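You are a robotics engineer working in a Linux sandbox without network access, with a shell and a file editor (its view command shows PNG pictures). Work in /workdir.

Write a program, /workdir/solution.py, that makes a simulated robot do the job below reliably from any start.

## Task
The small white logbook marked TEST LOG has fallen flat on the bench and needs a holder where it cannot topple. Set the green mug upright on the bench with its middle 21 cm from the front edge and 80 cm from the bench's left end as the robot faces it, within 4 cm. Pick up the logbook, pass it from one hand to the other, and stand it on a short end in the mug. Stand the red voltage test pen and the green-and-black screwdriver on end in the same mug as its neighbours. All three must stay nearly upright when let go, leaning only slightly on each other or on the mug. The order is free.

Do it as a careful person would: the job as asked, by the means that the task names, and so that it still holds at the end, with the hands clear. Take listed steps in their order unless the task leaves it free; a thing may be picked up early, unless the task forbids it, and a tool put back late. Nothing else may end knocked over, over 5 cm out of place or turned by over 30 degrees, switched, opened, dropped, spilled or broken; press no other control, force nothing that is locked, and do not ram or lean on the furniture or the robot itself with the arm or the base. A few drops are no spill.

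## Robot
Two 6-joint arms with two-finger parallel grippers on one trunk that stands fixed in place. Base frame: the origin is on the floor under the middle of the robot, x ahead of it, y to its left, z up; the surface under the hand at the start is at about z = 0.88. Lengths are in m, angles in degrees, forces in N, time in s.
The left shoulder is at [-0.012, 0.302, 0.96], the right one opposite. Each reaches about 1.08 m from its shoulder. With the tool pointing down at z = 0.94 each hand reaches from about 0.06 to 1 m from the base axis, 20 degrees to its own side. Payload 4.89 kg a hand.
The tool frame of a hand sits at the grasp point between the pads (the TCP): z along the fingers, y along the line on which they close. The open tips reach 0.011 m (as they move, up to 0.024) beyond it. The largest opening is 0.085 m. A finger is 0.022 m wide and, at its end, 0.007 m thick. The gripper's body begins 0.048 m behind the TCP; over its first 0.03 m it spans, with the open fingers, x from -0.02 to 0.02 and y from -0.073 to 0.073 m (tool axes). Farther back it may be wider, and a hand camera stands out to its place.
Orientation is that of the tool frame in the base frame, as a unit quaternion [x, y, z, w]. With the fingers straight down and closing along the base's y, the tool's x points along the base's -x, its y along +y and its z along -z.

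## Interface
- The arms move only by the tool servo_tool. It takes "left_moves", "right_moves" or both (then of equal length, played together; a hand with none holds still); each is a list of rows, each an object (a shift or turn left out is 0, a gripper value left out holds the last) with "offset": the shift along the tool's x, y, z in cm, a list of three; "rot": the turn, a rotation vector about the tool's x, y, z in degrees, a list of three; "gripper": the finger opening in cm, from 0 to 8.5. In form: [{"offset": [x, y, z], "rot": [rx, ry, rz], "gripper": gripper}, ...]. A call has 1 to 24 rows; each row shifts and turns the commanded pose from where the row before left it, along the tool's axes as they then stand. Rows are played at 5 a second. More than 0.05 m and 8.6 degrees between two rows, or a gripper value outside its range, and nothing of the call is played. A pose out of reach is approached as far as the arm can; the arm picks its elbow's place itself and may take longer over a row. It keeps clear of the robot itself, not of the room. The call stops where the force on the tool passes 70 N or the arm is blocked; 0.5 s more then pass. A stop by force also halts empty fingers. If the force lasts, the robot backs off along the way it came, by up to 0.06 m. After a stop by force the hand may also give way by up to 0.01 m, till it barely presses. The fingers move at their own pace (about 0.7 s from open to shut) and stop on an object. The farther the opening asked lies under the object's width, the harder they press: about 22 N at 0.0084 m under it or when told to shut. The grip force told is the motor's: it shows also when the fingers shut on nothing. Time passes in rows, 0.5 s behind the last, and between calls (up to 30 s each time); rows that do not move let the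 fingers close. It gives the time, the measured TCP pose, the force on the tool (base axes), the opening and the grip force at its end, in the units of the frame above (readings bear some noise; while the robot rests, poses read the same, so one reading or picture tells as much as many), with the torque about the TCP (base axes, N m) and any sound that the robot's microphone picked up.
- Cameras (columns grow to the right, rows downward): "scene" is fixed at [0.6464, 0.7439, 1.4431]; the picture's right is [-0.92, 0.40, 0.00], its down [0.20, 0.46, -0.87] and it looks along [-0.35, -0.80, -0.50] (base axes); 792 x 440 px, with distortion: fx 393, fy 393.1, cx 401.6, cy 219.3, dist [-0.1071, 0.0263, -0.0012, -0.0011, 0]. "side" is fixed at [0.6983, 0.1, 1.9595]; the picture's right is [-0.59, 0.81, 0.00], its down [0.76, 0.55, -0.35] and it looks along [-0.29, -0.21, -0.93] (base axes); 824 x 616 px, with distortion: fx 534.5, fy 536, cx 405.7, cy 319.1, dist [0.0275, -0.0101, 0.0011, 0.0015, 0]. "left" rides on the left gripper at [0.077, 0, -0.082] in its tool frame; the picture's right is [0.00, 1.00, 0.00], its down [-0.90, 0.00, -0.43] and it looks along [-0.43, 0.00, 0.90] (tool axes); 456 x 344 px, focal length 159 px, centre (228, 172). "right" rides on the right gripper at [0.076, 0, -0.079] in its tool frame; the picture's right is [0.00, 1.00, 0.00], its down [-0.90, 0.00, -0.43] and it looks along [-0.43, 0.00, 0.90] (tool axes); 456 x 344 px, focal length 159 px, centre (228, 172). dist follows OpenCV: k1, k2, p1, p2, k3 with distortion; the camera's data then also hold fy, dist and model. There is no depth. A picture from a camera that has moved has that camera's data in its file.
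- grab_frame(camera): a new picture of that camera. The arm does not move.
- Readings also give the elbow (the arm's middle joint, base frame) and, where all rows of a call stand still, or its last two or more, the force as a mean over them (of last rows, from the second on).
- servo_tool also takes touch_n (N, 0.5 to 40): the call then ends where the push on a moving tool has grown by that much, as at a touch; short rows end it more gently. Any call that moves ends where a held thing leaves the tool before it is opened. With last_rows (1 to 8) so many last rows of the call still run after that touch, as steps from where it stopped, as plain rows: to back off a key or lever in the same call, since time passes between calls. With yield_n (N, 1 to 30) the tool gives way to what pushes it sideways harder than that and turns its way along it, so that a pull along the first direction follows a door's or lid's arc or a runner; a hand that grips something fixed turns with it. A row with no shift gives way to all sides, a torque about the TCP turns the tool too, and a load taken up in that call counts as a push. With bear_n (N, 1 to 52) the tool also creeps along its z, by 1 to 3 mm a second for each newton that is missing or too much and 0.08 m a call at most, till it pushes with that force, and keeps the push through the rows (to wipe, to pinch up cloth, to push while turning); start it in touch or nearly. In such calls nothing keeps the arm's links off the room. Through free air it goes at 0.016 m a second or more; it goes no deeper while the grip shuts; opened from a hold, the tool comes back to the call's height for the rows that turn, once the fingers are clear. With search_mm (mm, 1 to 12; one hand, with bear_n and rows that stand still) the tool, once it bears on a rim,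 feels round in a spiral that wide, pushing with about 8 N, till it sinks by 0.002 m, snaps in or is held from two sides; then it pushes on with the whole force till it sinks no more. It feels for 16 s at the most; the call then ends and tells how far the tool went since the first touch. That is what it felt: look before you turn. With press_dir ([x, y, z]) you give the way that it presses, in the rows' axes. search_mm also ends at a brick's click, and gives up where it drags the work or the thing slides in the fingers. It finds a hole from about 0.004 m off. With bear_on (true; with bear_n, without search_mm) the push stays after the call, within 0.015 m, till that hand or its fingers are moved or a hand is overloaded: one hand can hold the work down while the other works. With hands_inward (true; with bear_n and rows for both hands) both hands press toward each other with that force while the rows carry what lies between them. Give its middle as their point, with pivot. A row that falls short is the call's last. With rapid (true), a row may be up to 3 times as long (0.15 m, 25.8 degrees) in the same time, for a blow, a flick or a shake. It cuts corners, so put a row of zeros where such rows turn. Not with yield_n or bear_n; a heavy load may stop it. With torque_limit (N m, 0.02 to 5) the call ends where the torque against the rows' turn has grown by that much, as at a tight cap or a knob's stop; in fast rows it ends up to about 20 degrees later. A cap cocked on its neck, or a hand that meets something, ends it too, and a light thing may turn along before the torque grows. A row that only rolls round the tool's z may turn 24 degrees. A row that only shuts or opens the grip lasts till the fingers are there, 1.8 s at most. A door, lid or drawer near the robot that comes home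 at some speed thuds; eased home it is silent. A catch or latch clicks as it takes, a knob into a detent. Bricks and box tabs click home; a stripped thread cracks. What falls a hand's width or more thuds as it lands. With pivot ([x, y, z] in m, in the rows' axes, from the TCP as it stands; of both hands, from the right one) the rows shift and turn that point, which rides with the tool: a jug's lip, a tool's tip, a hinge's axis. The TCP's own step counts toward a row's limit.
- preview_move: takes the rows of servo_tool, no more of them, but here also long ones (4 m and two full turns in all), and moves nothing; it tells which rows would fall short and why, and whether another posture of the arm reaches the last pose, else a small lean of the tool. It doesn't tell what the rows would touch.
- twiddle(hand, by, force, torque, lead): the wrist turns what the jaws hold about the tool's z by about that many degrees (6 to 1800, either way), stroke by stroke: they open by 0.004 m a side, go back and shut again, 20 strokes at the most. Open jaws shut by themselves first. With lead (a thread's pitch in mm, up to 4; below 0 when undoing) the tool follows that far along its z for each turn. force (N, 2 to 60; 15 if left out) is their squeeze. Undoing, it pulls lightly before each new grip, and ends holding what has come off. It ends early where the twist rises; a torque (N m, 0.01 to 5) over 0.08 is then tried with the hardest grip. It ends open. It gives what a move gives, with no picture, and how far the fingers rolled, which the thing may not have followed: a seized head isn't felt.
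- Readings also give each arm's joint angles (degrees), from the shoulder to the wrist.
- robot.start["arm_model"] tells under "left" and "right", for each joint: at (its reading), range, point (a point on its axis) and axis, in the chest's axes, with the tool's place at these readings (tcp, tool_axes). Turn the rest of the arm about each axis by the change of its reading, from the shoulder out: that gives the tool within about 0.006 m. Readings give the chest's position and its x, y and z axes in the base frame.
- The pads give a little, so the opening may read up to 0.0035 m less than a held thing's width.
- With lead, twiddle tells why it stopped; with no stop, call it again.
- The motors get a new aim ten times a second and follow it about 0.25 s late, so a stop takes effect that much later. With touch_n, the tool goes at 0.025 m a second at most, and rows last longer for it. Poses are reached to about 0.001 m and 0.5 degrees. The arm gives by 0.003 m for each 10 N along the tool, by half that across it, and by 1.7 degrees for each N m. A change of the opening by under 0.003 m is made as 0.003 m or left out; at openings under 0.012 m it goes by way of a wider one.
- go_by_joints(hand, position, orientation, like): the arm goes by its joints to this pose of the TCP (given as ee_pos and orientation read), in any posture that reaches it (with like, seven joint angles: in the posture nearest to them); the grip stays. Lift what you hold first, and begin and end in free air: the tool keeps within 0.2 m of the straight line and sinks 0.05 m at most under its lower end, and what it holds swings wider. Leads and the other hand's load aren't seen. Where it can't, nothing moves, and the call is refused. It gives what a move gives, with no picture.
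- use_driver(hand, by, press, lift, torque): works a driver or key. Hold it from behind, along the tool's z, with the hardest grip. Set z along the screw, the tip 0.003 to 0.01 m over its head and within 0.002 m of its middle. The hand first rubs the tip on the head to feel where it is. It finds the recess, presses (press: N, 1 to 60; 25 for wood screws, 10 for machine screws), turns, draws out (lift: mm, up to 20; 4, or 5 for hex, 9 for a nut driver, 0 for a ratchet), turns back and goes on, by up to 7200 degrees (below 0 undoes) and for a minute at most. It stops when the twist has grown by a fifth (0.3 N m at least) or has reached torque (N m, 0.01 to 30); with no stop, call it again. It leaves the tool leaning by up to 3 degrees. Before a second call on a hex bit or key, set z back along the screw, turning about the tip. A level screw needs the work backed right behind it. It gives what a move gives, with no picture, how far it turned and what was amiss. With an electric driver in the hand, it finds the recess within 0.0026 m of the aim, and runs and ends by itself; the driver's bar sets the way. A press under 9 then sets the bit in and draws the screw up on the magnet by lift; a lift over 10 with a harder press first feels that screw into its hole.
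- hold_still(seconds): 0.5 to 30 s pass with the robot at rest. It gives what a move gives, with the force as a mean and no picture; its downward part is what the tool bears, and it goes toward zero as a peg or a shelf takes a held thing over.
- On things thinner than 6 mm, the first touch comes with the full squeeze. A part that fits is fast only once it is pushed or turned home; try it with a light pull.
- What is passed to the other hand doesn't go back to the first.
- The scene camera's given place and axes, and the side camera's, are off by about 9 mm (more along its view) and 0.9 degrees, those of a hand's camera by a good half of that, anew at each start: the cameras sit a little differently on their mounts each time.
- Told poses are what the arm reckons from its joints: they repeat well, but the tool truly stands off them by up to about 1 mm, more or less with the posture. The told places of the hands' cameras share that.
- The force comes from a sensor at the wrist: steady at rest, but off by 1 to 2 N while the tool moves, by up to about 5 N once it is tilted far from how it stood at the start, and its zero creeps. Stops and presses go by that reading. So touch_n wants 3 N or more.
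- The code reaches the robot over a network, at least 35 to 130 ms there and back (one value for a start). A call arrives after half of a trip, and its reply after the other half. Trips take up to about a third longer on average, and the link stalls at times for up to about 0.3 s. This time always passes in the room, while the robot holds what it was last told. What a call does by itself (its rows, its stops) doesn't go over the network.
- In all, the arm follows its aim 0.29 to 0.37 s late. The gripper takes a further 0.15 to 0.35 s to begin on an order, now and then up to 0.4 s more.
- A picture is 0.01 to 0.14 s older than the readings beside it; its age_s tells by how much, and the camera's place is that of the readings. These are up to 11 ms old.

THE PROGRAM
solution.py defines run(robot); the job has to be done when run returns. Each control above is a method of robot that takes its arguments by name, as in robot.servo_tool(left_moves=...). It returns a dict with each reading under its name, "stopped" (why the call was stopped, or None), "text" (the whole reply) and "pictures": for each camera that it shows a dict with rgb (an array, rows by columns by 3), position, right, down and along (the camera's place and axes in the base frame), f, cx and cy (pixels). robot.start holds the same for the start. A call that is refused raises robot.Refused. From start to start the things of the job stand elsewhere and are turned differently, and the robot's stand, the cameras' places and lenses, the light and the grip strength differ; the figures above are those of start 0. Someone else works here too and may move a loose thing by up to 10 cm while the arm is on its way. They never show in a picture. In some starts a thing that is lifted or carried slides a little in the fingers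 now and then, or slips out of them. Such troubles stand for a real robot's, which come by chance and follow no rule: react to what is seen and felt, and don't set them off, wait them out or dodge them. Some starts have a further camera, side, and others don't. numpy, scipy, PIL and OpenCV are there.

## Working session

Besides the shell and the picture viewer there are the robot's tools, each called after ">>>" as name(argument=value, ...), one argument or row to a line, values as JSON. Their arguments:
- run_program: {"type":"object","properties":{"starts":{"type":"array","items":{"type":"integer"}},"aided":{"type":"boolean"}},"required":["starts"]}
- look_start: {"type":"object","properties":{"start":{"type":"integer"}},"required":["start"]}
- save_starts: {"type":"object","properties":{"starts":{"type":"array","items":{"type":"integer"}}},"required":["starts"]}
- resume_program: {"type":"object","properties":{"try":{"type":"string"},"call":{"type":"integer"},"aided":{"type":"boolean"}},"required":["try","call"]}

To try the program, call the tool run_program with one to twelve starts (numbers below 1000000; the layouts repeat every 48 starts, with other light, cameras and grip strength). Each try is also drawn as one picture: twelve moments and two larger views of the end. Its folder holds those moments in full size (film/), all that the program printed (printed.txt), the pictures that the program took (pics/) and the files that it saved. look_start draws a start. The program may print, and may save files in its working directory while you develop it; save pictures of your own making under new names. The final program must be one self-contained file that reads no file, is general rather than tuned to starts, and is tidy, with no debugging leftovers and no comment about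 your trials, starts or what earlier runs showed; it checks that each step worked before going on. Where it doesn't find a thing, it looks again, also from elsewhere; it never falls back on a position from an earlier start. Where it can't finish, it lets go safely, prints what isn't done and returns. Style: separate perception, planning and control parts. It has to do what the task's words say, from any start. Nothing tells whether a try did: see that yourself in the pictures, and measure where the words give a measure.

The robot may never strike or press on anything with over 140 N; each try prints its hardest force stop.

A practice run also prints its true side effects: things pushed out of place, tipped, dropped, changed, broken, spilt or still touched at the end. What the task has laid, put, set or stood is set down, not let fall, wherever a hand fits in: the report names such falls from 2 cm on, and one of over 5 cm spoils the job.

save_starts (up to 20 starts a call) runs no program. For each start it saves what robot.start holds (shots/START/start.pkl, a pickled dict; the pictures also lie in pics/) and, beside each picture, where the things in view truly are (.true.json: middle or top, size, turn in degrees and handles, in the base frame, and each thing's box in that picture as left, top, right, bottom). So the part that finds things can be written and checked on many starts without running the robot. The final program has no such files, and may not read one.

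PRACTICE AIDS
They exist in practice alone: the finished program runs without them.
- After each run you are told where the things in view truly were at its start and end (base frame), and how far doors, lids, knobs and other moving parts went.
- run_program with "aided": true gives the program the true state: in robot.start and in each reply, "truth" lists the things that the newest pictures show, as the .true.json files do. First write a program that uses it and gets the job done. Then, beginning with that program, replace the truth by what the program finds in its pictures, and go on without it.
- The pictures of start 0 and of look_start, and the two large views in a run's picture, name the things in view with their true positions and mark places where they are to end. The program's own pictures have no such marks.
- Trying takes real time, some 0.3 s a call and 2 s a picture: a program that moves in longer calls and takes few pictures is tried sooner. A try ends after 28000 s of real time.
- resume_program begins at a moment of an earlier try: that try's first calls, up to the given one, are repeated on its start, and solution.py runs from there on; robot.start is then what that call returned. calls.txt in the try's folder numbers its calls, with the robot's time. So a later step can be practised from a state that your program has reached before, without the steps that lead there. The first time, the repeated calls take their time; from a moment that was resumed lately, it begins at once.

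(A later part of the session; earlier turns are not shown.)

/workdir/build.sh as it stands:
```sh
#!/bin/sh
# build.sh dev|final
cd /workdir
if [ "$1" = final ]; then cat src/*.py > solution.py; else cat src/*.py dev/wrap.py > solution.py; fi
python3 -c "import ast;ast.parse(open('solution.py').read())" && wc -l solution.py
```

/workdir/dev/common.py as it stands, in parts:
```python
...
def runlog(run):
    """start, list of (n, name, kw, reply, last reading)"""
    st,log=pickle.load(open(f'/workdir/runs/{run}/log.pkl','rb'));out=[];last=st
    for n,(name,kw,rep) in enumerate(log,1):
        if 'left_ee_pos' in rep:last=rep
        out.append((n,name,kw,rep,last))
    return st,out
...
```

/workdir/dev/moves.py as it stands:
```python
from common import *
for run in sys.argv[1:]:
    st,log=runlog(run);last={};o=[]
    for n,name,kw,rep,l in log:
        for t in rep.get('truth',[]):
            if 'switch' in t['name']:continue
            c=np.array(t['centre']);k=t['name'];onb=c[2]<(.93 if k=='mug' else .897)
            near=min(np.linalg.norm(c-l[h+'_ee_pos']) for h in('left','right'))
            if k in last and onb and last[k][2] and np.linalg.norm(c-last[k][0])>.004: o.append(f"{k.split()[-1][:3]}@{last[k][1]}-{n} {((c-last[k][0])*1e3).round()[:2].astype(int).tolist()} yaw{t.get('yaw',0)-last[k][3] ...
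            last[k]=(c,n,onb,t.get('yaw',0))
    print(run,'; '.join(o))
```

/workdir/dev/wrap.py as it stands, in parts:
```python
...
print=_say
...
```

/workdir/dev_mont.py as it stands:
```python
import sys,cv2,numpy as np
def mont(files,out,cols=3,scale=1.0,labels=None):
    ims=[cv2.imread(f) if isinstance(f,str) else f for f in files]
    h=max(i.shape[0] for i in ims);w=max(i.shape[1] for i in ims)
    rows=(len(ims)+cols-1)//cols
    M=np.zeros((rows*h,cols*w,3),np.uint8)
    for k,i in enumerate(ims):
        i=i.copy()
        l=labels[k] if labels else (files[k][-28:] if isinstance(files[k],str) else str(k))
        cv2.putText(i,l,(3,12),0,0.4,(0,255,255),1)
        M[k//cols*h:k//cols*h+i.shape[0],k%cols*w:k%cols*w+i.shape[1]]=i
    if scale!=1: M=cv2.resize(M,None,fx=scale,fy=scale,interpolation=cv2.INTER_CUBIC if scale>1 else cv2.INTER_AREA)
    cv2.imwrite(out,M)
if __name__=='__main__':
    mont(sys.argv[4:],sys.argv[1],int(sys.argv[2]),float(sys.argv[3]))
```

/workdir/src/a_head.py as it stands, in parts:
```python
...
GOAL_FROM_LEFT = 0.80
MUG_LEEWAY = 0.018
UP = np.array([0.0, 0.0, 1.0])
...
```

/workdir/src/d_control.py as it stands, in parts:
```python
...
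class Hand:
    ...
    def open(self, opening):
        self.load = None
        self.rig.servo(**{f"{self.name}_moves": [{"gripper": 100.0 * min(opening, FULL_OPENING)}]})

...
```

>>> run_program(
  starts=[30,31,34,35,36,37,38,39,59,64,67,76],
  aided=true,
)

```text
start 30: the program ran to its end; ended at 346 s after 175 calls; force stops 0; side effects: none; picture: runs/016_start30/film.png
truly, at the start (base frame, m): mug middle [0.595, -0.292, 0.927], turned -2.0 degrees; repair bench top top [0.73, -0.05, 0.88], turned -90.0 degrees; fire test logbook middle [0.412, 0.395, 0.886], turned 5.0 degrees; voltage test pen middle [0.64, 0.339, 0.888], turned -174.0 degrees; cross screwdriver middle [0.426, 0.026, 0.895], turned -69.0 degrees
truly, at the end (base frame, m): mug middle [0.58, 0.045, 0.927], turned -2.0 degrees; repair bench top top [0.73, -0.05, 0.88], turned -90.0 degrees; fire test logbook middle [0.572, 0.045, 0.957], turned 180.0 degrees; voltage test pen middle [0.556, 0.065, 0.955], turned -97.0 degrees; cross screwdriver middle [0.547, 0.028, 0.989], turned -119.0 degrees; penlight cell middle [0.5, 0.61, 0.886], turned 170.0 degrees; remote battery bay spring contact middle [0.516, 0.68, 0.908], slid to -0.0 (shut 0.0, open 0.008); guest room remote middle [0.54, 0.68, 0.892], turned -90.0 degrees; amber bulb middle [0.73, -0.53, 0.938], turned 90.0 degrees; guest room smoke alarm test key middle [0.685, 0.55, 0.911], slid to -0.0 (shut 0.0, open 0.003); guest room remote power key middle [0.608, 0.68, 0.899], slid to -0.0 (shut 0.0, open 0.003); dead battery tub middle [0.647, -0.665, 0.918], turned 90.0 degrees; daylight bulb middle [0.73, -0.61, 0.938], turned 90.0 degrees; smoke alarm battery bay spring contact middle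 [0.732, 0.525, 0.921], slid to -0.0 (shut 0.0, open 0.006)
truly, parts that move: remote battery bay spring contact slides from 0 (shut) to 8 (open) mm: -0 at the start, -0 to -0 on the way, -0 at the end; guest room smoke alarm test key slides from 0 (shut) to 3 (open) mm: -0 at the start, -0 to -0 on the way, -0 at the end; guest room remote power key slides from 0 (shut) to 3 (open) mm: -0 at the start, -0 to -0 on the way, -0 at the end; smoke alarm battery bay spring contact slides from 0 (shut) to 6 (open) mm: -0 at the start, -0 to -0 on the way, -0 at the end; counting scale sample key slides from 0 (shut) to 3 (open) mm: -0 at the start, -0 to -0 on the way, -0 at the end; counting scale zero key slides from 0 (shut) to 3 (open) mm: -0 at the start, -0 to -0 on the way, -0 at the end; remote tester switch turns from -20 (shut) to 20 (open) degrees: -20 at the start, -20 to -20 on the way, -20 at the end; voltage test pen switch turns from -20 (shut) to 20 (open) degrees: -20 at the start, -20 to -19.8 on the way, -19.8 at the end
Setback: the test pen has slipped out of the fingers.
calls 175 time 345.5

start 31: the program ran to its end; ended at 340 s after 161 calls; force stops 0; side effects: none; picture: runs/016_start31/film.png
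truly, at the start (base frame, m): mug middle [0.396, -0.233, 0.927], turned 172.0 degrees; repair bench top top [0.73, 0.0, 0.88], turned -90.0 degrees; fire test logbook middle [0.453, 0.501, 0.886], turned -62.0 degrees; voltage test pen middle [0.622, 0.461, 0.888], turned 145.0 degrees; cross screwdriver middle [0.441, -0.093, 0.895], turned 17.0 degrees; cable lug middle [0.7, -0.114, 0.886], turned 99.0 degrees; cable lug middle [0.745, -0.102, 0.886], turned 92.0 degrees; voltage test pen switch middle [0.663, 0.433, 0.899], turned to -20.0 degrees (shut -20.0, open 20.0); sleeved wire splice middle [0.725, -0.32, 0.883], turned 85.0 degrees
truly, at the end (base frame, m): mug middle [0.546, 0.103, 0.927], turned 170.0 degrees; repair bench top top [0.73, 0.0, 0.88], turned -90.0 degrees; fire test logbook middle [0.574, 0.1, 0.957], turned 0.0 degrees; voltage test pen middle [0.556, 0.121, 0.955], turned -92.0 degrees; cross screwdriver middle [0.547, 0.091, 0.988], turned -176.0 degrees; penlight cell middle [0.5, 0.66, 0.886], turned 170.0 degrees; dead battery tub middle [0.647, -0.615, 0.918], turned 90.0 degrees; amber bulb middle [0.73, -0.48, 0.938], turned 90.0 degrees; daylight bulb middle [0.73, -0.56, 0.938], turned 90.0 degrees; guest room smoke alarm test key middle [0.685, 0.6, 0.911], slid to -0.0 (shut 0.0, open 0.003); voltage test pen switch middle [0.546, 0.124, 1.004], turned to -19.8 degrees (shut -20.0, open 20.0); guest room remote middle [0.54, 0.73, 0.892], turned -90.0 degrees
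truly, parts that move: voltage test pen switch turns from -20 (shut) to 20 (open) degrees: -20 at the start, -20 to -19.8 on the way, -19.8 at the end; guest room smoke alarm test key slides from 0 (shut) to 3 (open) mm: -0 at the start, -0 to -0 on the way, -0 at the end; smoke alarm battery bay spring contact slides from 0 (shut) to 6 (open) mm: -0 at the start, -0 to -0 on the way, -0 at the end; guest room remote power key slides from 0 (shut) to 3 (open) mm: -0 at the start, -0 to -0 on the way, -0 at the end; guest room hair dryer reset key slides from 0 (shut) to 3 (open) mm: -0 at the start, -0 to -0 on the way, -0 at the end; counting scale sample key slides from 0 (shut) to 3 (open) mm: -0 at the start, -0 to -0 on the way, -0 at the end; counting scale zero key slides from 0 (shut) to 3 (open) mm: -0 at the start, -0 to -0 on the way, -0 at the end; remote tester switch turns from -20 (shut) to 20 (open) degrees: -20 at the start, -20 to -20 on the way, -20 at the end
calls 161 time 339.8

start 34: the program ran to its end; ended at 482 s after 228 calls; force stops 0; side effects: none; picture: runs/016_start34/film.png
truly, at the start (base frame, m): mug middle [0.53, -0.395, 0.927], turned 3.0 degrees; repair bench top top [0.73, -0.05, 0.88], turned -90.0 degrees; fire test logbook middle [0.431, 0.156, 0.886], turned -5.0 degrees; voltage test pen middle [0.591, 0.408, 0.888], turned -116.0 degrees; cross screwdriver middle [0.434, -0.057, 0.895], turned 174.0 degrees; cartridge fuse middle [0.657, 0.1, 0.89], turned 78.0 degrees; cable lug middle [0.7, -0.164, 0.886], turned 99.0 degrees; sleeved wire splice middle [0.725, -0.37, 0.883], turned 85.0 degrees; cartridge fuse middle [0.667, 0.0, 0.89], turned 98.0 degrees; cable lug middle [0.745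, -0.152, 0.886], turned 92.0 degrees; amber bulb middle [0.73, -0.53, 0.938], turned 90.0 degrees; fuse tester switch middle [0.742, -0.005, 0.915], turned to -20.0 degrees (shut -20.0, open 20.0); sleeved wire splice middle [0.77, -0.38, 0.883], turned 94.0 degrees
truly, at the end (base frame, m): mug middle [0.57, 0.066, 0.927], turned 65.0 degrees; repair bench top top [0.73, -0.05, 0.88], turned -90.0 degrees; fire test logbook middle [0.572, 0.05, 0.957], turned -81.0 degrees; voltage test pen middle [0.556, 0.068, 0.954], turned -12.0 degrees; cross screwdriver middle [0.545, 0.034, 0.988], turned -129.0 degrees; penlight cell middle [0.5, 0.61, 0.886], turned 170.0 degrees; remote battery bay spring contact middle [0.516, 0.68, 0.908], slid to -0.0 (shut 0.0, open 0.008); left hinge screw head middle [0.39, -0.755, 0.935], turned to 0.0 degrees (shut 0.0, open 360.0); guest room remote middle [0.54, 0.68, 0.892], turned -90.0 degrees; amber bulb middle [0.73, -0.53, 0.938], turned 90.0 degrees; guest room smoke alarm test key middle [0.685, 0.55, 0.911], slid to -0.0 (shut 0.0, open 0.003); guest room remote power key middle [0.608, 0.68, 0.899], slid to -0.0 (shut 0.0, open 0.003); dead battery tub middle [0.647, -0.665, 0.918], turned 90.0 degrees; daylight bulb middle [0.73, -0.61, 0.938], turned 90.0 degrees; smoke alarm battery bay spring contact middle [0.732, 0.525, 0.921], slid to -0.0 (shut 0.0, open 0.006)
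truly, parts that move: fuse tester switch turns from -20 (shut) to 20 (open) degrees: -20 at the start, -20 to -20 on the way, -20 at the end; left hinge screw head turns from 0 (shut) to 360 (open) degrees: 0 at the start, 0 to 0 on the way, 0 at the end; remote battery bay spring contact slides from 0 (shut) to 8 (open) mm: -0 at the start, -0 to -0 on the way, -0 at the end; guest room smoke alarm test key slides from 0 (shut) to 3 (open) mm: -0 at the start, -0 to -0 on the way, -0 at the end; guest room remote power key slides from 0 (shut) to 3 (open) mm: -0 at the start, -0 to -0 on the way, -0 at the end; smoke alarm battery bay spring contact slides from 0 (shut) to 6 (open) mm: -0 at the start, -0 to -0 on the way, -0 at the end; voltage test pen switch turns from -20 (shut) to 20 (open) degrees: -20 at the start, -20 to -19.8 on the way, -19.8 at the end; remote tester switch turns from -20 (shut) to 20 (open) degrees: -20 at the start, -20 to -20 on the way, -20 at the end
Setback: the logbook could not be grasped.
Setback: the logbook has slipped out of the fingers.
Setback: the screwdriver has slipped out of the fingers.
calls 228 time 481.8

start 35: the program ran to its end; ended at 319 s after 150 calls; force stops 0; side effects: none; picture: runs/016_start35/film.png
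truly, at the start (base frame, m): mug middle [0.578, -0.218, 0.927], turned 124.0 degrees; repair bench top top [0.73, 0.0, 0.88], turned -90.0 degrees; fire test logbook middle [0.405, 0.136, 0.886], turned -111.0 degrees; voltage test pen middle [0.544, 0.299, 0.888], turned -62.0 degrees; cross screwdriver middle [0.405, -0.164, 0.895], turned 85.0 degrees; voltage test pen switch middle [0.521, 0.342, 0.899], turned to -20.0 degrees (shut -20.0, open 20.0); cartridge fuse middle [0.69, 0.096, 0.89], turned 78.0 degrees; guest room hair dryer reset key middle [0.82, 0.44, 0.953], slid to -0.0 (shut 0.0, open 0.003); cartridge fuse middle [0.7, -0.004, 0.89], turned 98.0 degrees; guest room hair dryer middle [0.872, 0.375, 0.915], turned -90.0 degrees; fuse tester switch middle [0.775, -0.009, 0.915], turned to -20.0 degrees (shut -20.0, open 20.0); fuse tester middle [0.8, 0.036, 0.9], turned -90.0 degrees; cable lug middle [0.7, -0.114, 0.886], turned 99.0 degrees
truly, at the end (base frame, m): mug middle [0.553, 0.114, 0.927], turned 124.0 degrees; repair bench top top [0.73, 0.0, 0.88], turned -90.0 degrees; fire test logbook middle [0.571, 0.099, 0.957], turned 149.0 degrees; voltage test pen middle [0.554, 0.116, 0.954], turned -76.0 degrees; cross screwdriver middle [0.546, 0.09, 0.988], turned 176.0 degrees; penlight cell middle [0.5, 0.66, 0.886], turned 170.0 degrees; dead battery tub middle [0.647, -0.615, 0.918], turned 90.0 degrees; amber bulb middle [0.73, -0.48, 0.938], turned 90.0 degrees; daylight bulb middle [0.73, -0.56, 0.938], turned 90.0 degrees; guest room smoke alarm test key middle [0.685, 0.6, 0.911], slid to -0.0 (shut 0.0, open 0.003); guest room remote middle [0.54, 0.73, 0.892], turned -90.0 degrees; voltage test pen switch middle [0.543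, 0.118, 1.004], turned to -19.8 degrees (shut -20.0, open 20.0)
truly, parts that move: voltage test pen switch turns from -20 (shut) to 20 (open) degrees: -20 at the start, -20 to -19.8 on the way, -19.8 at the end; guest room hair dryer reset key slides from 0 (shut) to 3 (open) mm: -0 at the start, -0 to -0 on the way, -0 at the end; fuse tester switch turns from -20 (shut) to 20 (open) degrees: -20 at the start, -20 to -20 on the way, -20 at the end; guest room smoke alarm test key slides from 0 (shut) to 3 (open) mm: -0 at the start, -0 to -0 on the way, -0 at the end; smoke alarm battery bay spring contact slides from 0 (shut) to 6 (open) mm: -0 at the start, -0 to -0 on the way, -0 at the end; remote battery bay spring contact slides from 0 (shut) to 8 (open) mm: -0 at the start, -0 to -0 on the way, -0 at the end; guest room remote power key slides from 0 (shut) to 3 (open) mm: -0 at the start, -0 to -0 on the way, -0 at the end; counting scale sample key slides from 0 (shut) to 3 (open) mm: -0 at the start, -0 to -0 on the way, -0 at the end
calls 150 time 318.6

start 36: the program ran to its end; ended at 337 s after 163 calls; force stops 0; side effects: none; picture: runs/016_start36/film.png
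truly, at the start (base frame, m): mug middle [0.517, -0.507, 0.927], turned 129.0 degrees; repair bench top top [0.73, -0.05, 0.88], turned -90.0 degrees; fire test logbook middle [0.465, 0.244, 0.886], turned -137.0 degrees; voltage test pen middle [0.711, 0.391, 0.888], turned -53.0 degrees; cross screwdriver middle [0.396, -0.06, 0.895], turned 72.0 degrees; cartridge fuse middle [0.719, 0.1, 0.89], turned 78.0 degrees; cable lug middle [0.7, -0.164, 0.886], turned 99.0 degrees; voltage test pen switch middle [0.68, 0.431, 0.899], turned to -20.0 degrees (shut -20.0, open 20.0); sleeved wire splice middle [0.725, -0.37, 0.883], turned 85.0 degrees; cartridge fuse middle [0.729, 0.0, 0.89], turned 98.0 degrees; cable lug middle [0.745, -0.152, 0.886], turned 92.0 degrees; guest room hair dryer reset key middle [0.82, 0.39, 0.953], slid to -0.0 (shut 0.0, open 0.003); crimping lever middle [0.933, -0.174, 1.143], turned to -0.0 degrees (shut 0.0, open 75.0)
truly, at the end (base frame, m): mug middle [0.554, 0.063, 0.927], turned 129.0 degrees; repair bench top top [0.73, -0.05, 0.88], turned -90.0 degrees; fire test logbook middle [0.575, 0.049, 0.957], turned 0.0 degrees; voltage test pen middle [0.559, 0.069, 0.955], turned -96.0 degrees; cross screwdriver middle [0.548, 0.04, 0.988], turned 177.0 degrees; penlight cell middle [0.5, 0.61, 0.886], turned 170.0 degrees; remote battery bay spring contact middle [0.516, 0.68, 0.908], slid to -0.0 (shut 0.0, open 0.008); guest room remote middle [0.54, 0.68, 0.892], turned -90.0 degrees; amber bulb middle [0.73, -0.53, 0.938], turned 90.0 degrees; guest room smoke alarm test key middle [0.685, 0.55, 0.911], slid to -0.0 (shut 0.0, open 0.003); guest room remote power key middle [0.608, 0.68, 0.899], slid to -0.0 (shut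 0.0, open 0.003); dead battery tub middle [0.647, -0.665, 0.918], turned 90.0 degrees; daylight bulb middle [0.73, -0.61, 0.938], turned 90.0 degrees; smoke alarm battery bay spring contact middle [0.732, 0.525, 0.921], slid to -0.0 (shut 0.0, open 0.006)
truly, parts that move: voltage test pen switch turns from -20 (shut) to 20 (open) degrees: -20 at the start, -20 to -19.8 on the way, -19.8 at the end; guest room hair dryer reset key slides from 0 (shut) to 3 (open) mm: -0 at the start, -0 to -0 on the way, -0 at the end; crimping lever turns from 0 (shut) to 75 (open) degrees: -0 at the start, -0 to -0 on the way, -0 at the end; remote battery bay spring contact slides from 0 (shut) to 8 (open) mm: -0 at the start, -0 to -0 on the way, -0 at the end; guest room smoke alarm test key slides from 0 (shut) to 3 (open) mm: -0 at the start, -0 to -0 on the way, -0 at the end; guest room remote power key slides from 0 (shut) to 3 (open) mm: -0 at the start, -0 to -0 on the way, -0 at the end; smoke alarm battery bay spring contact slides from 0 (shut) to 6 (open) mm: -0 at the start, -0 to -0 on the way, -0 at the end; remote tester switch turns from -20 (shut) to 20 (open) degrees: -20 at the start, -20 to -20 on the way, -20 at the end
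calls 163 time 337.4

start 37: the program ran to its end; ended at 338 s after 163 calls; force stops 0; side effects: none; picture: runs/016_start37/film.png
truly, at the start (base frame, m): mug middle [0.57, -0.213, 0.927], turned 90.0 degrees; repair bench top top [0.78, -0.05, 0.88], turned -90.0 degrees; fire test logbook middle [0.467, 0.214, 0.886], turned -74.0 degrees; voltage test pen middle [0.618, 0.421, 0.888], turned -68.0 degrees; cross screwdriver middle [0.632, -0.044, 0.895], turned 175.0 degrees; cable lug middle [0.75, -0.164, 0.886], turned 99.0 degrees
truly, at the end (base frame, m): mug middle [0.612, 0.063, 0.927], turned 90.0 degrees; repair bench top top [0.78, -0.05, 0.88], turned -90.0 degrees; fire test logbook middle [0.621, 0.046, 0.957], turned 125.0 degrees; voltage test pen middle [0.6, 0.063, 0.955], turned -21.0 degrees; cross screwdriver middle [0.595, 0.036, 0.988], turned 177.0 degrees; penlight cell middle [0.55, 0.61, 0.886], turned 170.0 degrees; remote battery bay spring contact middle [0.566, 0.68, 0.908], slid to -0.0 (shut 0.0, open 0.008); guest room remote middle [0.59, 0.68, 0.892], turned -90.0 degrees
truly, parts that move: remote battery bay spring contact slides from 0 (shut) to 8 (open) mm: -0 at the start, -0 to -0 on the way, -0 at the end; voltage test pen switch turns from -20 (shut) to 20 (open) degrees: -20 at the start, -20 to -19.8 on the way, -19.8 at the end; guest room remote power key slides from 0 (shut) to 3 (open) mm: -0 at the start, -0 to -0 on the way, -0 at the end; guest room smoke alarm test key slides from 0 (shut) to 3 (open) mm: -0 at the start, -0 to -0 on the way, -0 at the end; remote tester switch turns from -20 (shut) to 20 (open) degrees: -20 at the start, -20 to -20 on the way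, -20 at the end; smoke alarm battery bay spring contact slides from 0 (shut) to 6 (open) mm: -0 at the start, -0 to -0 on the way, -0 at the end; guest room hair dryer reset key slides from 0 (shut) to 3 (open) mm: -0 at the start, -0 to -0 on the way, -0 at the end; hair dryer fan turns from 0 (shut) to 360 (open) degrees: 0 at the start, 0 to 0 on the way, 0 at the end
calls 163 time 337.6

start 38: the program ran to its end; ended at 329 s after 162 calls; force stops 0; side effects: none; picture: runs/016_start38/film.png
truly, at the start (base frame, m): mug middle [0.469, -0.335, 0.927], turned 156.0 degrees; repair bench top top [0.78, -0.05, 0.88], turned -90.0 degrees; fire test logbook middle [0.501, 0.2, 0.886], turned -26.0 degrees; voltage test pen middle [0.598, 0.358, 0.888], turned 168.0 degrees; cross screwdriver middle [0.569, -0.086, 0.895], turned -170.0 degrees
truly, at the end (base frame, m): mug middle [0.597, 0.057, 0.927], turned 159.0 degrees; repair bench top top [0.78, -0.05, 0.88], turned -90.0 degrees; fire test logbook middle [0.625, 0.05, 0.957], turned 0.0 degrees; voltage test pen middle [0.609, 0.072, 0.955], turned -120.0 degrees; cross screwdriver middle [0.598, 0.033, 0.989], turned -115.0 degrees; penlight cell middle [0.55, 0.61, 0.886], turned 170.0 degrees; guest room remote middle [0.59, 0.68, 0.892], turned -90.0 degrees
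truly, parts that move: guest room smoke alarm test key slides from 0 (shut) to 3 (open) mm: -0 at the start, -0 to -0 on the way, -0 at the end; smoke alarm battery bay spring contact slides from 0 (shut) to 6 (open) mm: -0 at the start, -0 to -0 on the way, -0 at the end; voltage test pen switch turns from -20 (shut) to 20 (open) degrees: -20 at the start, -20 to -19.8 on the way, -19.8 at the end; guest room remote power key slides from 0 (shut) to 3 (open) mm: -0 at the start, -0 to -0 on the way, -0 at the end; counting scale sample key slides from 0 (shut) to 3 (open) mm: -0 at the start, -0 to -0 on the way, -0 at the end; counting scale zero key slides from 0 (shut) to 3 (open) mm: -0 at the start, -0 to -0 on the way, -0 at the end; remote tester switch turns from -20 (shut) to 20 (open) degrees: -20 at the start, -20 to -20 on the way, -20 at the end; guest room hair dryer reset key slides from 0 (shut) to 3 (open) mm: -0 at the start, -0 to -0 on the way, -0 at the end
calls 162 time 329.4

start 39: the program ran to its end; ended at 323 s after 152 calls; force stops 0; side effects: none; picture: runs/016_start39/film.png
truly, at the start (base frame, m): mug middle [0.526, -0.262, 0.927], turned 90.0 degrees; repair bench top top [0.78, -0.05, 0.88], turned -90.0 degrees; fire test logbook middle [0.606, 0.249, 0.886], turned -161.0 degrees; voltage test pen middle [0.583, 0.417, 0.888], turned 101.0 degrees; cross screwdriver middle [0.454, 0.003, 0.895], turned -71.0 degrees; cable lug middle [0.75, -0.164, 0.886], turned 99.0 degrees; voltage test pen switch middle [0.592, 0.369, 0.899], turned to -20.0 degrees (shut -20.0, open 20.0)
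truly, at the end (base frame, m): mug middle [0.611, 0.067, 0.927], turned 89.0 degrees; repair bench top top [0.78, -0.05, 0.88], turned -90.0 degrees; fire test logbook middle [0.62, 0.049, 0.957], turned -115.0 degrees; voltage test pen middle [0.605, 0.07, 0.955], turned -93.0 degrees; cross screwdriver middle [0.594, 0.04, 0.988], turned 176.0 degrees; penlight cell middle [0.55, 0.61, 0.886], turned 170.0 degrees; remote battery bay spring contact middle [0.566, 0.68, 0.908], slid to -0.0 (shut 0.0, open 0.008); guest room remote middle [0.59, 0.68, 0.892], turned -90.0 degrees
truly, parts that move: voltage test pen switch turns from -20 (shut) to 20 (open) degrees: -20 at the start, -20 to -19.8 on the way, -19.8 at the end; remote battery bay spring contact slides from 0 (shut) to 8 (open) mm: -0 at the start, -0 to -0 on the way, -0 at the end; guest room remote power key slides from 0 (shut) to 3 (open) mm: -0 at the start, -0 to -0 on the way, -0 at the end; guest room smoke alarm test key slides from 0 (shut) to 3 (open) mm: -0 at the start, -0 to -0 on the way, -0 at the end; remote tester switch turns from -20 (shut) to 20 (open) degrees: -20 at the start, -20 to -20 on the way, -20 at the end; smoke alarm battery bay spring contact slides from 0 (shut) to 6 (open) mm: -0 at the start, -0 to -0 on the way, -0 at the end; guest room hair dryer reset key slides from 0 (shut) to 3 (open) mm: -0 at the start, -0 to -0 on the way, -0 at the end; hair dryer fan turns from 0 (shut) to 360 (open) degrees: 0 at the start, 0 to 0 on the way, 0 at the end
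calls 152 time 323.3

start 59: the program ran to its end; ended at 331 s after 153 calls; force stops 0; side effects: none; picture: runs/016_start59/film.png
truly, at the start (base frame, m): mug middle [0.646, -0.199, 0.927], turned -170.0 degrees; repair bench top top [0.78, -0.05, 0.88], turned -90.0 degrees; fire test logbook middle [0.492, 0.395, 0.886], turned -124.0 degrees; voltage test pen middle [0.658, 0.392, 0.888], turned 8.0 degrees; cross screwdriver middle [0.451, 0.16, 0.895], turned 105.0 degrees
truly, at the end (base frame, m): mug middle [0.593, 0.05, 0.927], turned -170.0 degrees; repair bench top top [0.78, -0.05, 0.88], turned -90.0 degrees; fire test logbook middle [0.62, 0.053, 0.957], turned 0.0 degrees; voltage test pen middle [0.603, 0.073, 0.955], turned -96.0 degrees; cross screwdriver middle [0.597, 0.036, 0.989], turned -105.0 degrees; penlight cell middle [0.55, 0.61, 0.886], turned 170.0 degrees; remote battery bay spring contact middle [0.566, 0.68, 0.908], slid to -0.0 (shut 0.0, open 0.008); guest room remote middle [0.59, 0.68, 0.892], turned -90.0 degrees
truly, parts that move: remote battery bay spring contact slides from 0 (shut) to 8 (open) mm: -0 at the start, -0 to -0 on the way, -0 at the end; guest room remote power key slides from 0 (shut) to 3 (open) mm: -0 at the start, -0 to -0 on the way, -0 at the end; guest room smoke alarm test key slides from 0 (shut) to 3 (open) mm: -0 at the start, -0 to -0 on the way, -0 at the end; remote tester switch turns from -20 (shut) to 20 (open) degrees: -20 at the start, -20 to -20 on the way, -20 at the end; smoke alarm battery bay spring contact slides from 0 (shut) to 6 (open) mm: -0 at the start, -0 to -0 on the way, -0 at the end; voltage test pen switch turns from -20 (shut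) to 20 (open) degrees: -20 at the start, -20 to -19.8 on the way, -19.8 at the end; guest room hair dryer reset key slides from 0 (shut) to 3 (open) mm: -0 at the start, -0 to -0 on the way, -0 at the end; hair dryer fan turns from 0 (shut) to 360 (open) degrees: 0 at the start, 0 to 0 on the way, 0 at the end
calls 153 time 331.3

start 64: the program ran to its end; ended at 324 s after 153 calls; force stops 0; side effects: none; picture: runs/016_start64/film.png
truly, at the start (base frame, m): mug middle [0.608, 0.067, 0.927], turned -63.0 degrees; repair bench top top [0.73, 0.0, 0.88], turned -90.0 degrees; fire test logbook middle [0.443, 0.326, 0.886], turned 166.0 degrees; voltage test pen middle [0.556, 0.558, 0.888], turned -34.0 degrees; cross screwdriver middle [0.474, -0.096, 0.895], turned 173.0 degrees
truly, at the end (base frame, m): mug middle [0.568, 0.083, 0.927], turned -65.0 degrees; repair bench top top [0.73, 0.0, 0.88], turned -90.0 degrees; fire test logbook middle [0.57, 0.099, 0.957], turned -69.0 degrees; voltage test pen middle [0.552, 0.12, 0.955], turned -96.0 degrees; cross screwdriver middle [0.543, 0.09, 0.988], turned 176.0 degrees; penlight cell middle [0.5, 0.66, 0.886], turned 170.0 degrees; dead battery tub middle [0.647, -0.615, 0.918], turned 90.0 degrees; amber bulb middle [0.73, -0.48, 0.938], turned 90.0 degrees; remote battery bay spring contact middle [0.516, 0.73, 0.908], slid to -0.0 (shut 0.0, open 0.008); daylight bulb middle [0.73, -0.56, 0.938], turned 90.0 degrees; guest room smoke alarm test key middle [0.685, 0.6, 0.911], slid to -0.0 (shut 0.0, open 0.003); voltage test pen switch middle [0.542, 0.124, 1.004], turned to -19.8 degrees (shut -20.0, open 20.0); guest room remote middle [0.54, 0.73, 0.892],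 turned -90.0 degrees
truly, parts that move: voltage test pen switch turns from -20 (shut) to 20 (open) degrees: -20 at the start, -20 to -19.8 on the way, -19.8 at the end; guest room smoke alarm test key slides from 0 (shut) to 3 (open) mm: -0 at the start, -0 to -0 on the way, -0 at the end; smoke alarm battery bay spring contact slides from 0 (shut) to 6 (open) mm: -0 at the start, -0 to -0 on the way, -0 at the end; remote battery bay spring contact slides from 0 (shut) to 8 (open) mm: -0 at the start, -0 to -0 on the way, -0 at the end; guest room remote power key slides from 0 (shut) to 3 (open) mm: -0 at the start, -0 to -0 on the way, -0 at the end; remote tester switch turns from -20 (shut) to 20 (open) degrees: -20 at the start, -20 to -20 on the way, -20 at the end; guest room hair dryer reset key slides from 0 (shut) to 3 (open) mm: -0 at the start, -0 to -0 on the way, -0 at the end; fuse tester switch turns from -20 (shut) to 20 (open) degrees: -20 at the start, -20 to -20 on the way, -20 at the end
calls 153 time 324.0

start 67: the program ran to its end; ended at 365 s after 169 calls; force stops 0; side effects: none; picture: runs/016_start67/film.png
truly, at the start (base frame, m): mug middle [0.596, -0.001, 0.927], turned 102.0 degrees; repair bench top top [0.73, -0.05, 0.88], turned -90.0 degrees; fire test logbook middle [0.454, 0.511, 0.886], turned 93.0 degrees; voltage test pen middle [0.538, 0.366, 0.888], turned -12.0 degrees; cross screwdriver middle [0.411, 0.061, 0.895], turned 93.0 degrees; voltage test pen switch middle [0.49, 0.376, 0.899], turned to -20.0 degrees (shut -20.0, open 20.0)
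truly, at the end (base frame, m): mug middle [0.559, 0.065, 0.927], turned 102.0 degrees; repair bench top top [0.73, -0.05, 0.88], turned -90.0 degrees; fire test logbook middle [0.571, 0.048, 0.957], turned 45.0 degrees; voltage test pen middle [0.555, 0.068, 0.955], turned -89.0 degrees; cross screwdriver middle [0.546, 0.04, 0.988], turned 176.0 degrees; penlight cell middle [0.5, 0.61, 0.886], turned 170.0 degrees; remote battery bay spring contact middle [0.516, 0.68, 0.908], slid to -0.0 (shut 0.0, open 0.008); guest room remote middle [0.54, 0.68, 0.892], turned -90.0 degrees; amber bulb middle [0.73, -0.53, 0.938], turned 90.0 degrees; guest room smoke alarm test key middle [0.685, 0.55, 0.911], slid to -0.0 (shut 0.0, open 0.003); guest room remote power key middle [0.608, 0.68, 0.899], slid to -0.0 (shut 0.0, open 0.003); dead battery tub middle [0.647, -0.665, 0.918], turned 90.0 degrees; daylight bulb middle [0.73, -0.61, 0.938], turned 90.0 degrees; smoke alarm battery bay spring contact middle [0.732, 0.525, 0.921], slid to -0.0 (shut 0.0, open 0.006)
truly, parts that move: voltage test pen switch turns from -20 (shut) to 20 (open) degrees: -20 at the start, -20 to -19.8 on the way, -19.8 at the end; remote battery bay spring contact slides from 0 (shut) to 8 (open) mm: -0 at the start, -0 to -0 on the way, -0 at the end; guest room smoke alarm test key slides from 0 (shut) to 3 (open) mm: -0 at the start, -0 to -0 on the way, -0 at the end; guest room remote power key slides from 0 (shut) to 3 (open) mm: -0 at the start, -0 to -0 on the way, -0 at the end; smoke alarm battery bay spring contact slides from 0 (shut) to 6 (open) mm: -0 at the start, -0 to -0 on the way, -0 at the end; remote tester switch turns from -20 (shut) to 20 (open) degrees: -20 at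 the start, -20 to -20 on the way, -20 at the end; guest room hair dryer reset key slides from 0 (shut) to 3 (open) mm: -0 at the start, -0 to -0 on the way, -0 at the end; hair dryer fan turns from 0 (shut) to 360 (open) degrees: 0 at the start, 0 to 0 on the way, 0 at the end
Setback: the mug could not be grasped.
calls 169 time 364.8

start 76: the program ran to its end; ended at 357 s after 168 calls; force stops 0; side effects: none; picture: runs/016_start76/film.png
truly, at the start (base frame, m): mug middle [0.605, -0.099, 0.927], turned -87.0 degrees; repair bench top top [0.78, -0.1, 0.88], turned -90.0 degrees; fire test logbook middle [0.446, 0.342, 0.886], turned -111.0 degrees; voltage test pen middle [0.678, 0.31, 0.888], turned -94.0 degrees; cross screwdriver middle [0.604, 0.108, 0.895], turned 172.0 degrees; voltage test pen switch middle [0.682, 0.359, 0.899], turned to -20.0 degrees (shut -20.0, open 20.0); cartridge fuse middle [0.75, 0.038, 0.89], turned 98.0 degrees; cable lug middle [0.75, -0.214, 0.886], turned 99.0 degrees
truly, at the end (base frame, m): mug middle [0.614, -0.015, 0.927], turned -88.0 degrees; repair bench top top [0.78, -0.1, 0.88], turned -90.0 degrees; fire test logbook middle [0.623, 0.003, 0.957], turned -96.0 degrees; voltage test pen middle [0.607, 0.023, 0.955], turned -93.0 degrees; cross screwdriver middle [0.596, -0.006, 0.988], turned 177.0 degrees; penlight cell middle [0.55, 0.56, 0.886], turned 170.0 degrees; remote battery bay spring contact middle [0.566, 0.63, 0.908], slid to -0.0 (shut 0.0, open 0.008); guest room remote middle [0.59, 0.63, 0.892], turned -90.0 degrees; guest room remote power key middle [0.658, 0.63, 0.899], slid to -0.0 (shut 0.0, open 0.003); sponge middle [0.51, 0.745, 0.896]
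truly, parts that move: voltage test pen switch turns from -20 (shut) to 20 (open) degrees: -20 at the start, -20 to -19.8 on the way, -19.8 at the end; remote battery bay spring contact slides from 0 (shut) to 8 (open) mm: -0 at the start, -0 to -0 on the way, -0 at the end; guest room remote power key slides from 0 (shut) to 3 (open) mm: -0 at the start, -0 to -0 on the way, -0 at the end; remote tester switch turns from -20 (shut) to 20 (open) degrees: -20 at the start, -20 to -20 on the way, -20 at the end; guest room smoke alarm test key slides from 0 (shut) to 3 (open) mm: -0 at the start, -0 to -0 on the way, -0 at the end; smoke alarm battery bay spring contact slides from 0 (shut) to 6 (open) mm: -0 at the start, -0 to -0 on the way, -0 at the end; guest room hair dryer reset key slides from 0 (shut) to 3 (open) mm: -0 at the start, -0 to -0 on the way, -0 at the end; hair dryer fan turns from 0 (shut) to 360 (open) degrees: 0 at the start, 0 to 0 on the way, 0 at the end
Setback: the test pen could not be grasped.
calls 168 time 356.8
```

```bash
cd /workdir; python3 dev/moves.py $(ls -d runs/016_* | xargs -n1 basename) | cut -c1-330; for r in 016_start30 016_start34; do grep -B3 -A1 "slipped" runs/$r/trace.txt | cut -c1-150; done; cat > dev/ends.py <<'EOF'
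from common import *
for run in sys.argv[1:]:
    L=runlog(run);L=L[1] if isinstance(L,tuple) else L;T={}
    for n,name,kw,rep,last in L:T.update({t['name']:t for t in rep.get('truth',[])})
    tr=[l for l in open(f'runs/{run}/trace.txt') if 'fit_standing' in l][-3:]
    F=max(np.linalg.norm(rep[h+'_wrist_force']) for n,name,kw,rep,last in L if name=='servo_tool' for h in('left','right'))
    print(run,[' '.join(l.split('fit_standing')[1].split('err')[0].split()[-4:]) for l in tr],'maxF',round(F,1))
EOF
python3 dev/ends.py $(ls -d runs/016_* | xargs -n1 basename)
```

```text
016_start30 
016_start31 
016_start34 log@69-70 [75, -8] yaw1 d0.13; scr@181-182 [-1, -15] yaw1 d0.07
016_start35 
016_start36 
016_start37 
016_start38 
016_start39 
016_start59 
016_start64 
016_start67 mug@41-42 [-80, 38] yaw-2 d0.14
016_start76 pen@95-96 [-37, 53] yaw-10 d0.05
98 t186 L close_on<take<move_aside [0.65, 0.339, 0.907] w19.9 F[-0.5, -0.5, 0.6] 
99 t187 L move<take<move_aside [0.65, 0.339, 0.956] w19.9 F[0.0, -0.4, -0.8] 
100 t189 L travel<put_down<put_away [0.531, 0.248, 0.927] w0.0 F[-0.1, -0.7, 0.2] stopped in row 6 (left hand): the held thing left the tool; the comm
   Setback: the test pen has slipped out of the fingers.
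101 t192 L feel<back_off<clear_hands [0.531, 0.248, 0.962] w0.0 F[0.1, -0.2, -0.4] 
90 t183 L close_on<take<fetch [0.453, 0.151, 0.903] w60.0 F[-0.1, -0.9, -0.2] 
91 t185 L move<take<fetch [0.453, 0.151, 0.953] w60.0 F[-0.8, -0.6, -0.4] 
92 t187 L travel<hand_over<stand [0.456, 0.175, 0.953] w10.8 F[-1.4, 1.0, 0.5] stopped in row 7 (left hand): the held thing left the tool; the command
   Setback: the logbook has slipped out of the fingers.
93 t189 L feel<back_off<clear_hands [0.437, 0.159, 0.977] w0.0 F[-1.3, 0.6, 0.2] 
--
     find screwdriver err [-0.1, 0.4, 1.2] true tilt 0 yaw -91.0 age 0 cpu 0.4
181 t381 R close_on<take<fetch [0.441, -0.184, 0.908] w6.1 F[0.6, -1.7, 0.2] 
182 t382 R move<take<fetch [0.441, -0.184, 0.958] w0.0 F[0.7, -2.1, -1.0] stopped in row 4 (right hand): the held thing left the tool; the commanded p
   Setback: the screwdriver has slipped out of the fingers.
183 t385 R feel<back_off<clear_hands [0.441, -0.209, 0.982] w0.0 F[0.9, -2.3, -0.3] 
016_start30 ['sup 0.90 lean 0.4', 'sup 0.76 lean 5.1', 'sup 1.00 lean 4.8'] maxF 6.0
016_start31 ['sup 0.81 lean 0.8', 'sup 0.65 lean 5.1', 'sup 0.93 lean 0.8'] maxF 3.2
016_start34 ['sup 0.80 lean 0.8', 'sup 0.70 lean 3.3', 'sup 0.96 lean 3.2'] maxF 3.9
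016_start35 ['sup 0.88 lean 0.3', 'sup 0.78 lean 1.1', 'sup 0.97 lean 1.0'] maxF 4.0
016_start36 ['sup 0.80 lean 1.6', 'sup 0.64 lean 5.3', 'sup 0.97 lean 0.6'] maxF 5.4
016_start37 ['sup 0.93 lean 0.7', 'sup 0.89 lean 4.7', 'sup 0.94 lean 0.9'] maxF 3.7
016_start38 ['sup 0.89 lean 1.5', 'sup 0.81 lean 7.6', 'sup 0.93 lean 4.5'] maxF 4.6
016_start39 ['sup 0.81 lean 0.9', 'sup 0.61 lean 5.7', 'sup 1.00 lean 0.7'] maxF 4.5
016_start59 ['sup 0.96 lean 0.6', 'sup 0.95 lean 4.4', 'sup 0.85 lean 5.2'] maxF 4.8
016_start64 ['sup 0.76 lean 0.7', 'sup 0.62 lean 4.6', 'sup 0.90 lean 1.1'] maxF 4.8
016_start67 ['sup 0.92 lean 0.3', 'sup 1.00 lean 4.3', 'sup 0.95 lean 1.2'] maxF 4.5
016_start76 ['sup 0.91 lean 0.4', 'sup 0.93 lean 5.1', 'sup 0.75 lean 1.6'] maxF 5.4
```

View /workdir/runs/016_start34/film.png

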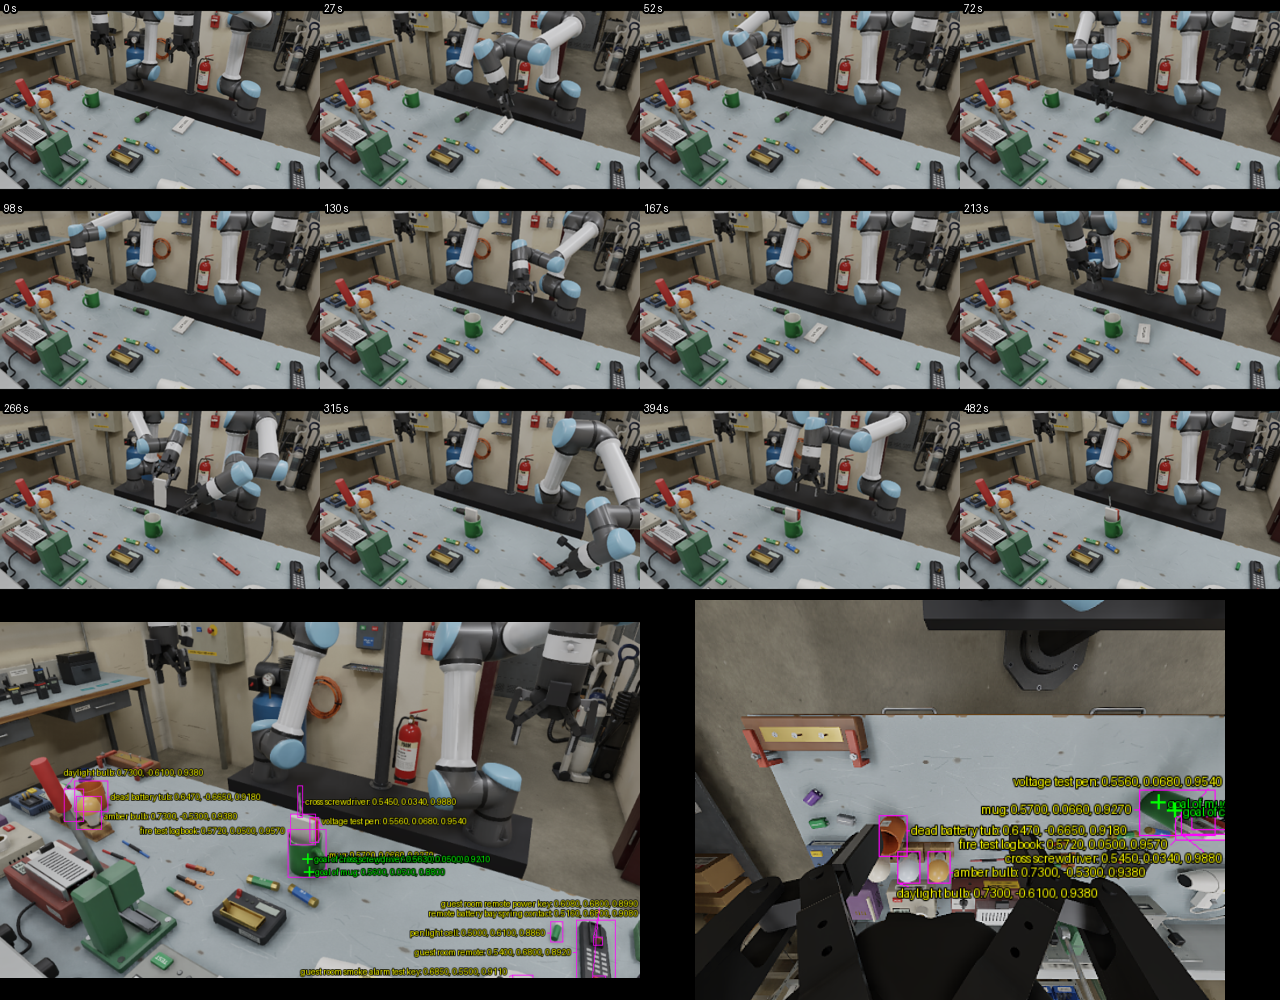

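```bash
cd /workdir; sed -i 's/^MUG_LEEWAY = 0.018/MUG_LEEWAY = 0.016/' src/a_head.py; ./build.sh dev; python3 -c "print([(s,s%48) for s in (1009,2019,3029,4039,5049,6061,7071,8083,9094,10104,11117,12131)])"
```

```text
1850 solution.py
[(1009, 1), (2019, 3), (3029, 5), (4039, 7), (5049, 9), (6061, 13), (7071, 15), (8083, 19), (9094, 22), (10104, 24), (11117, 29), (12131, 35)]
```

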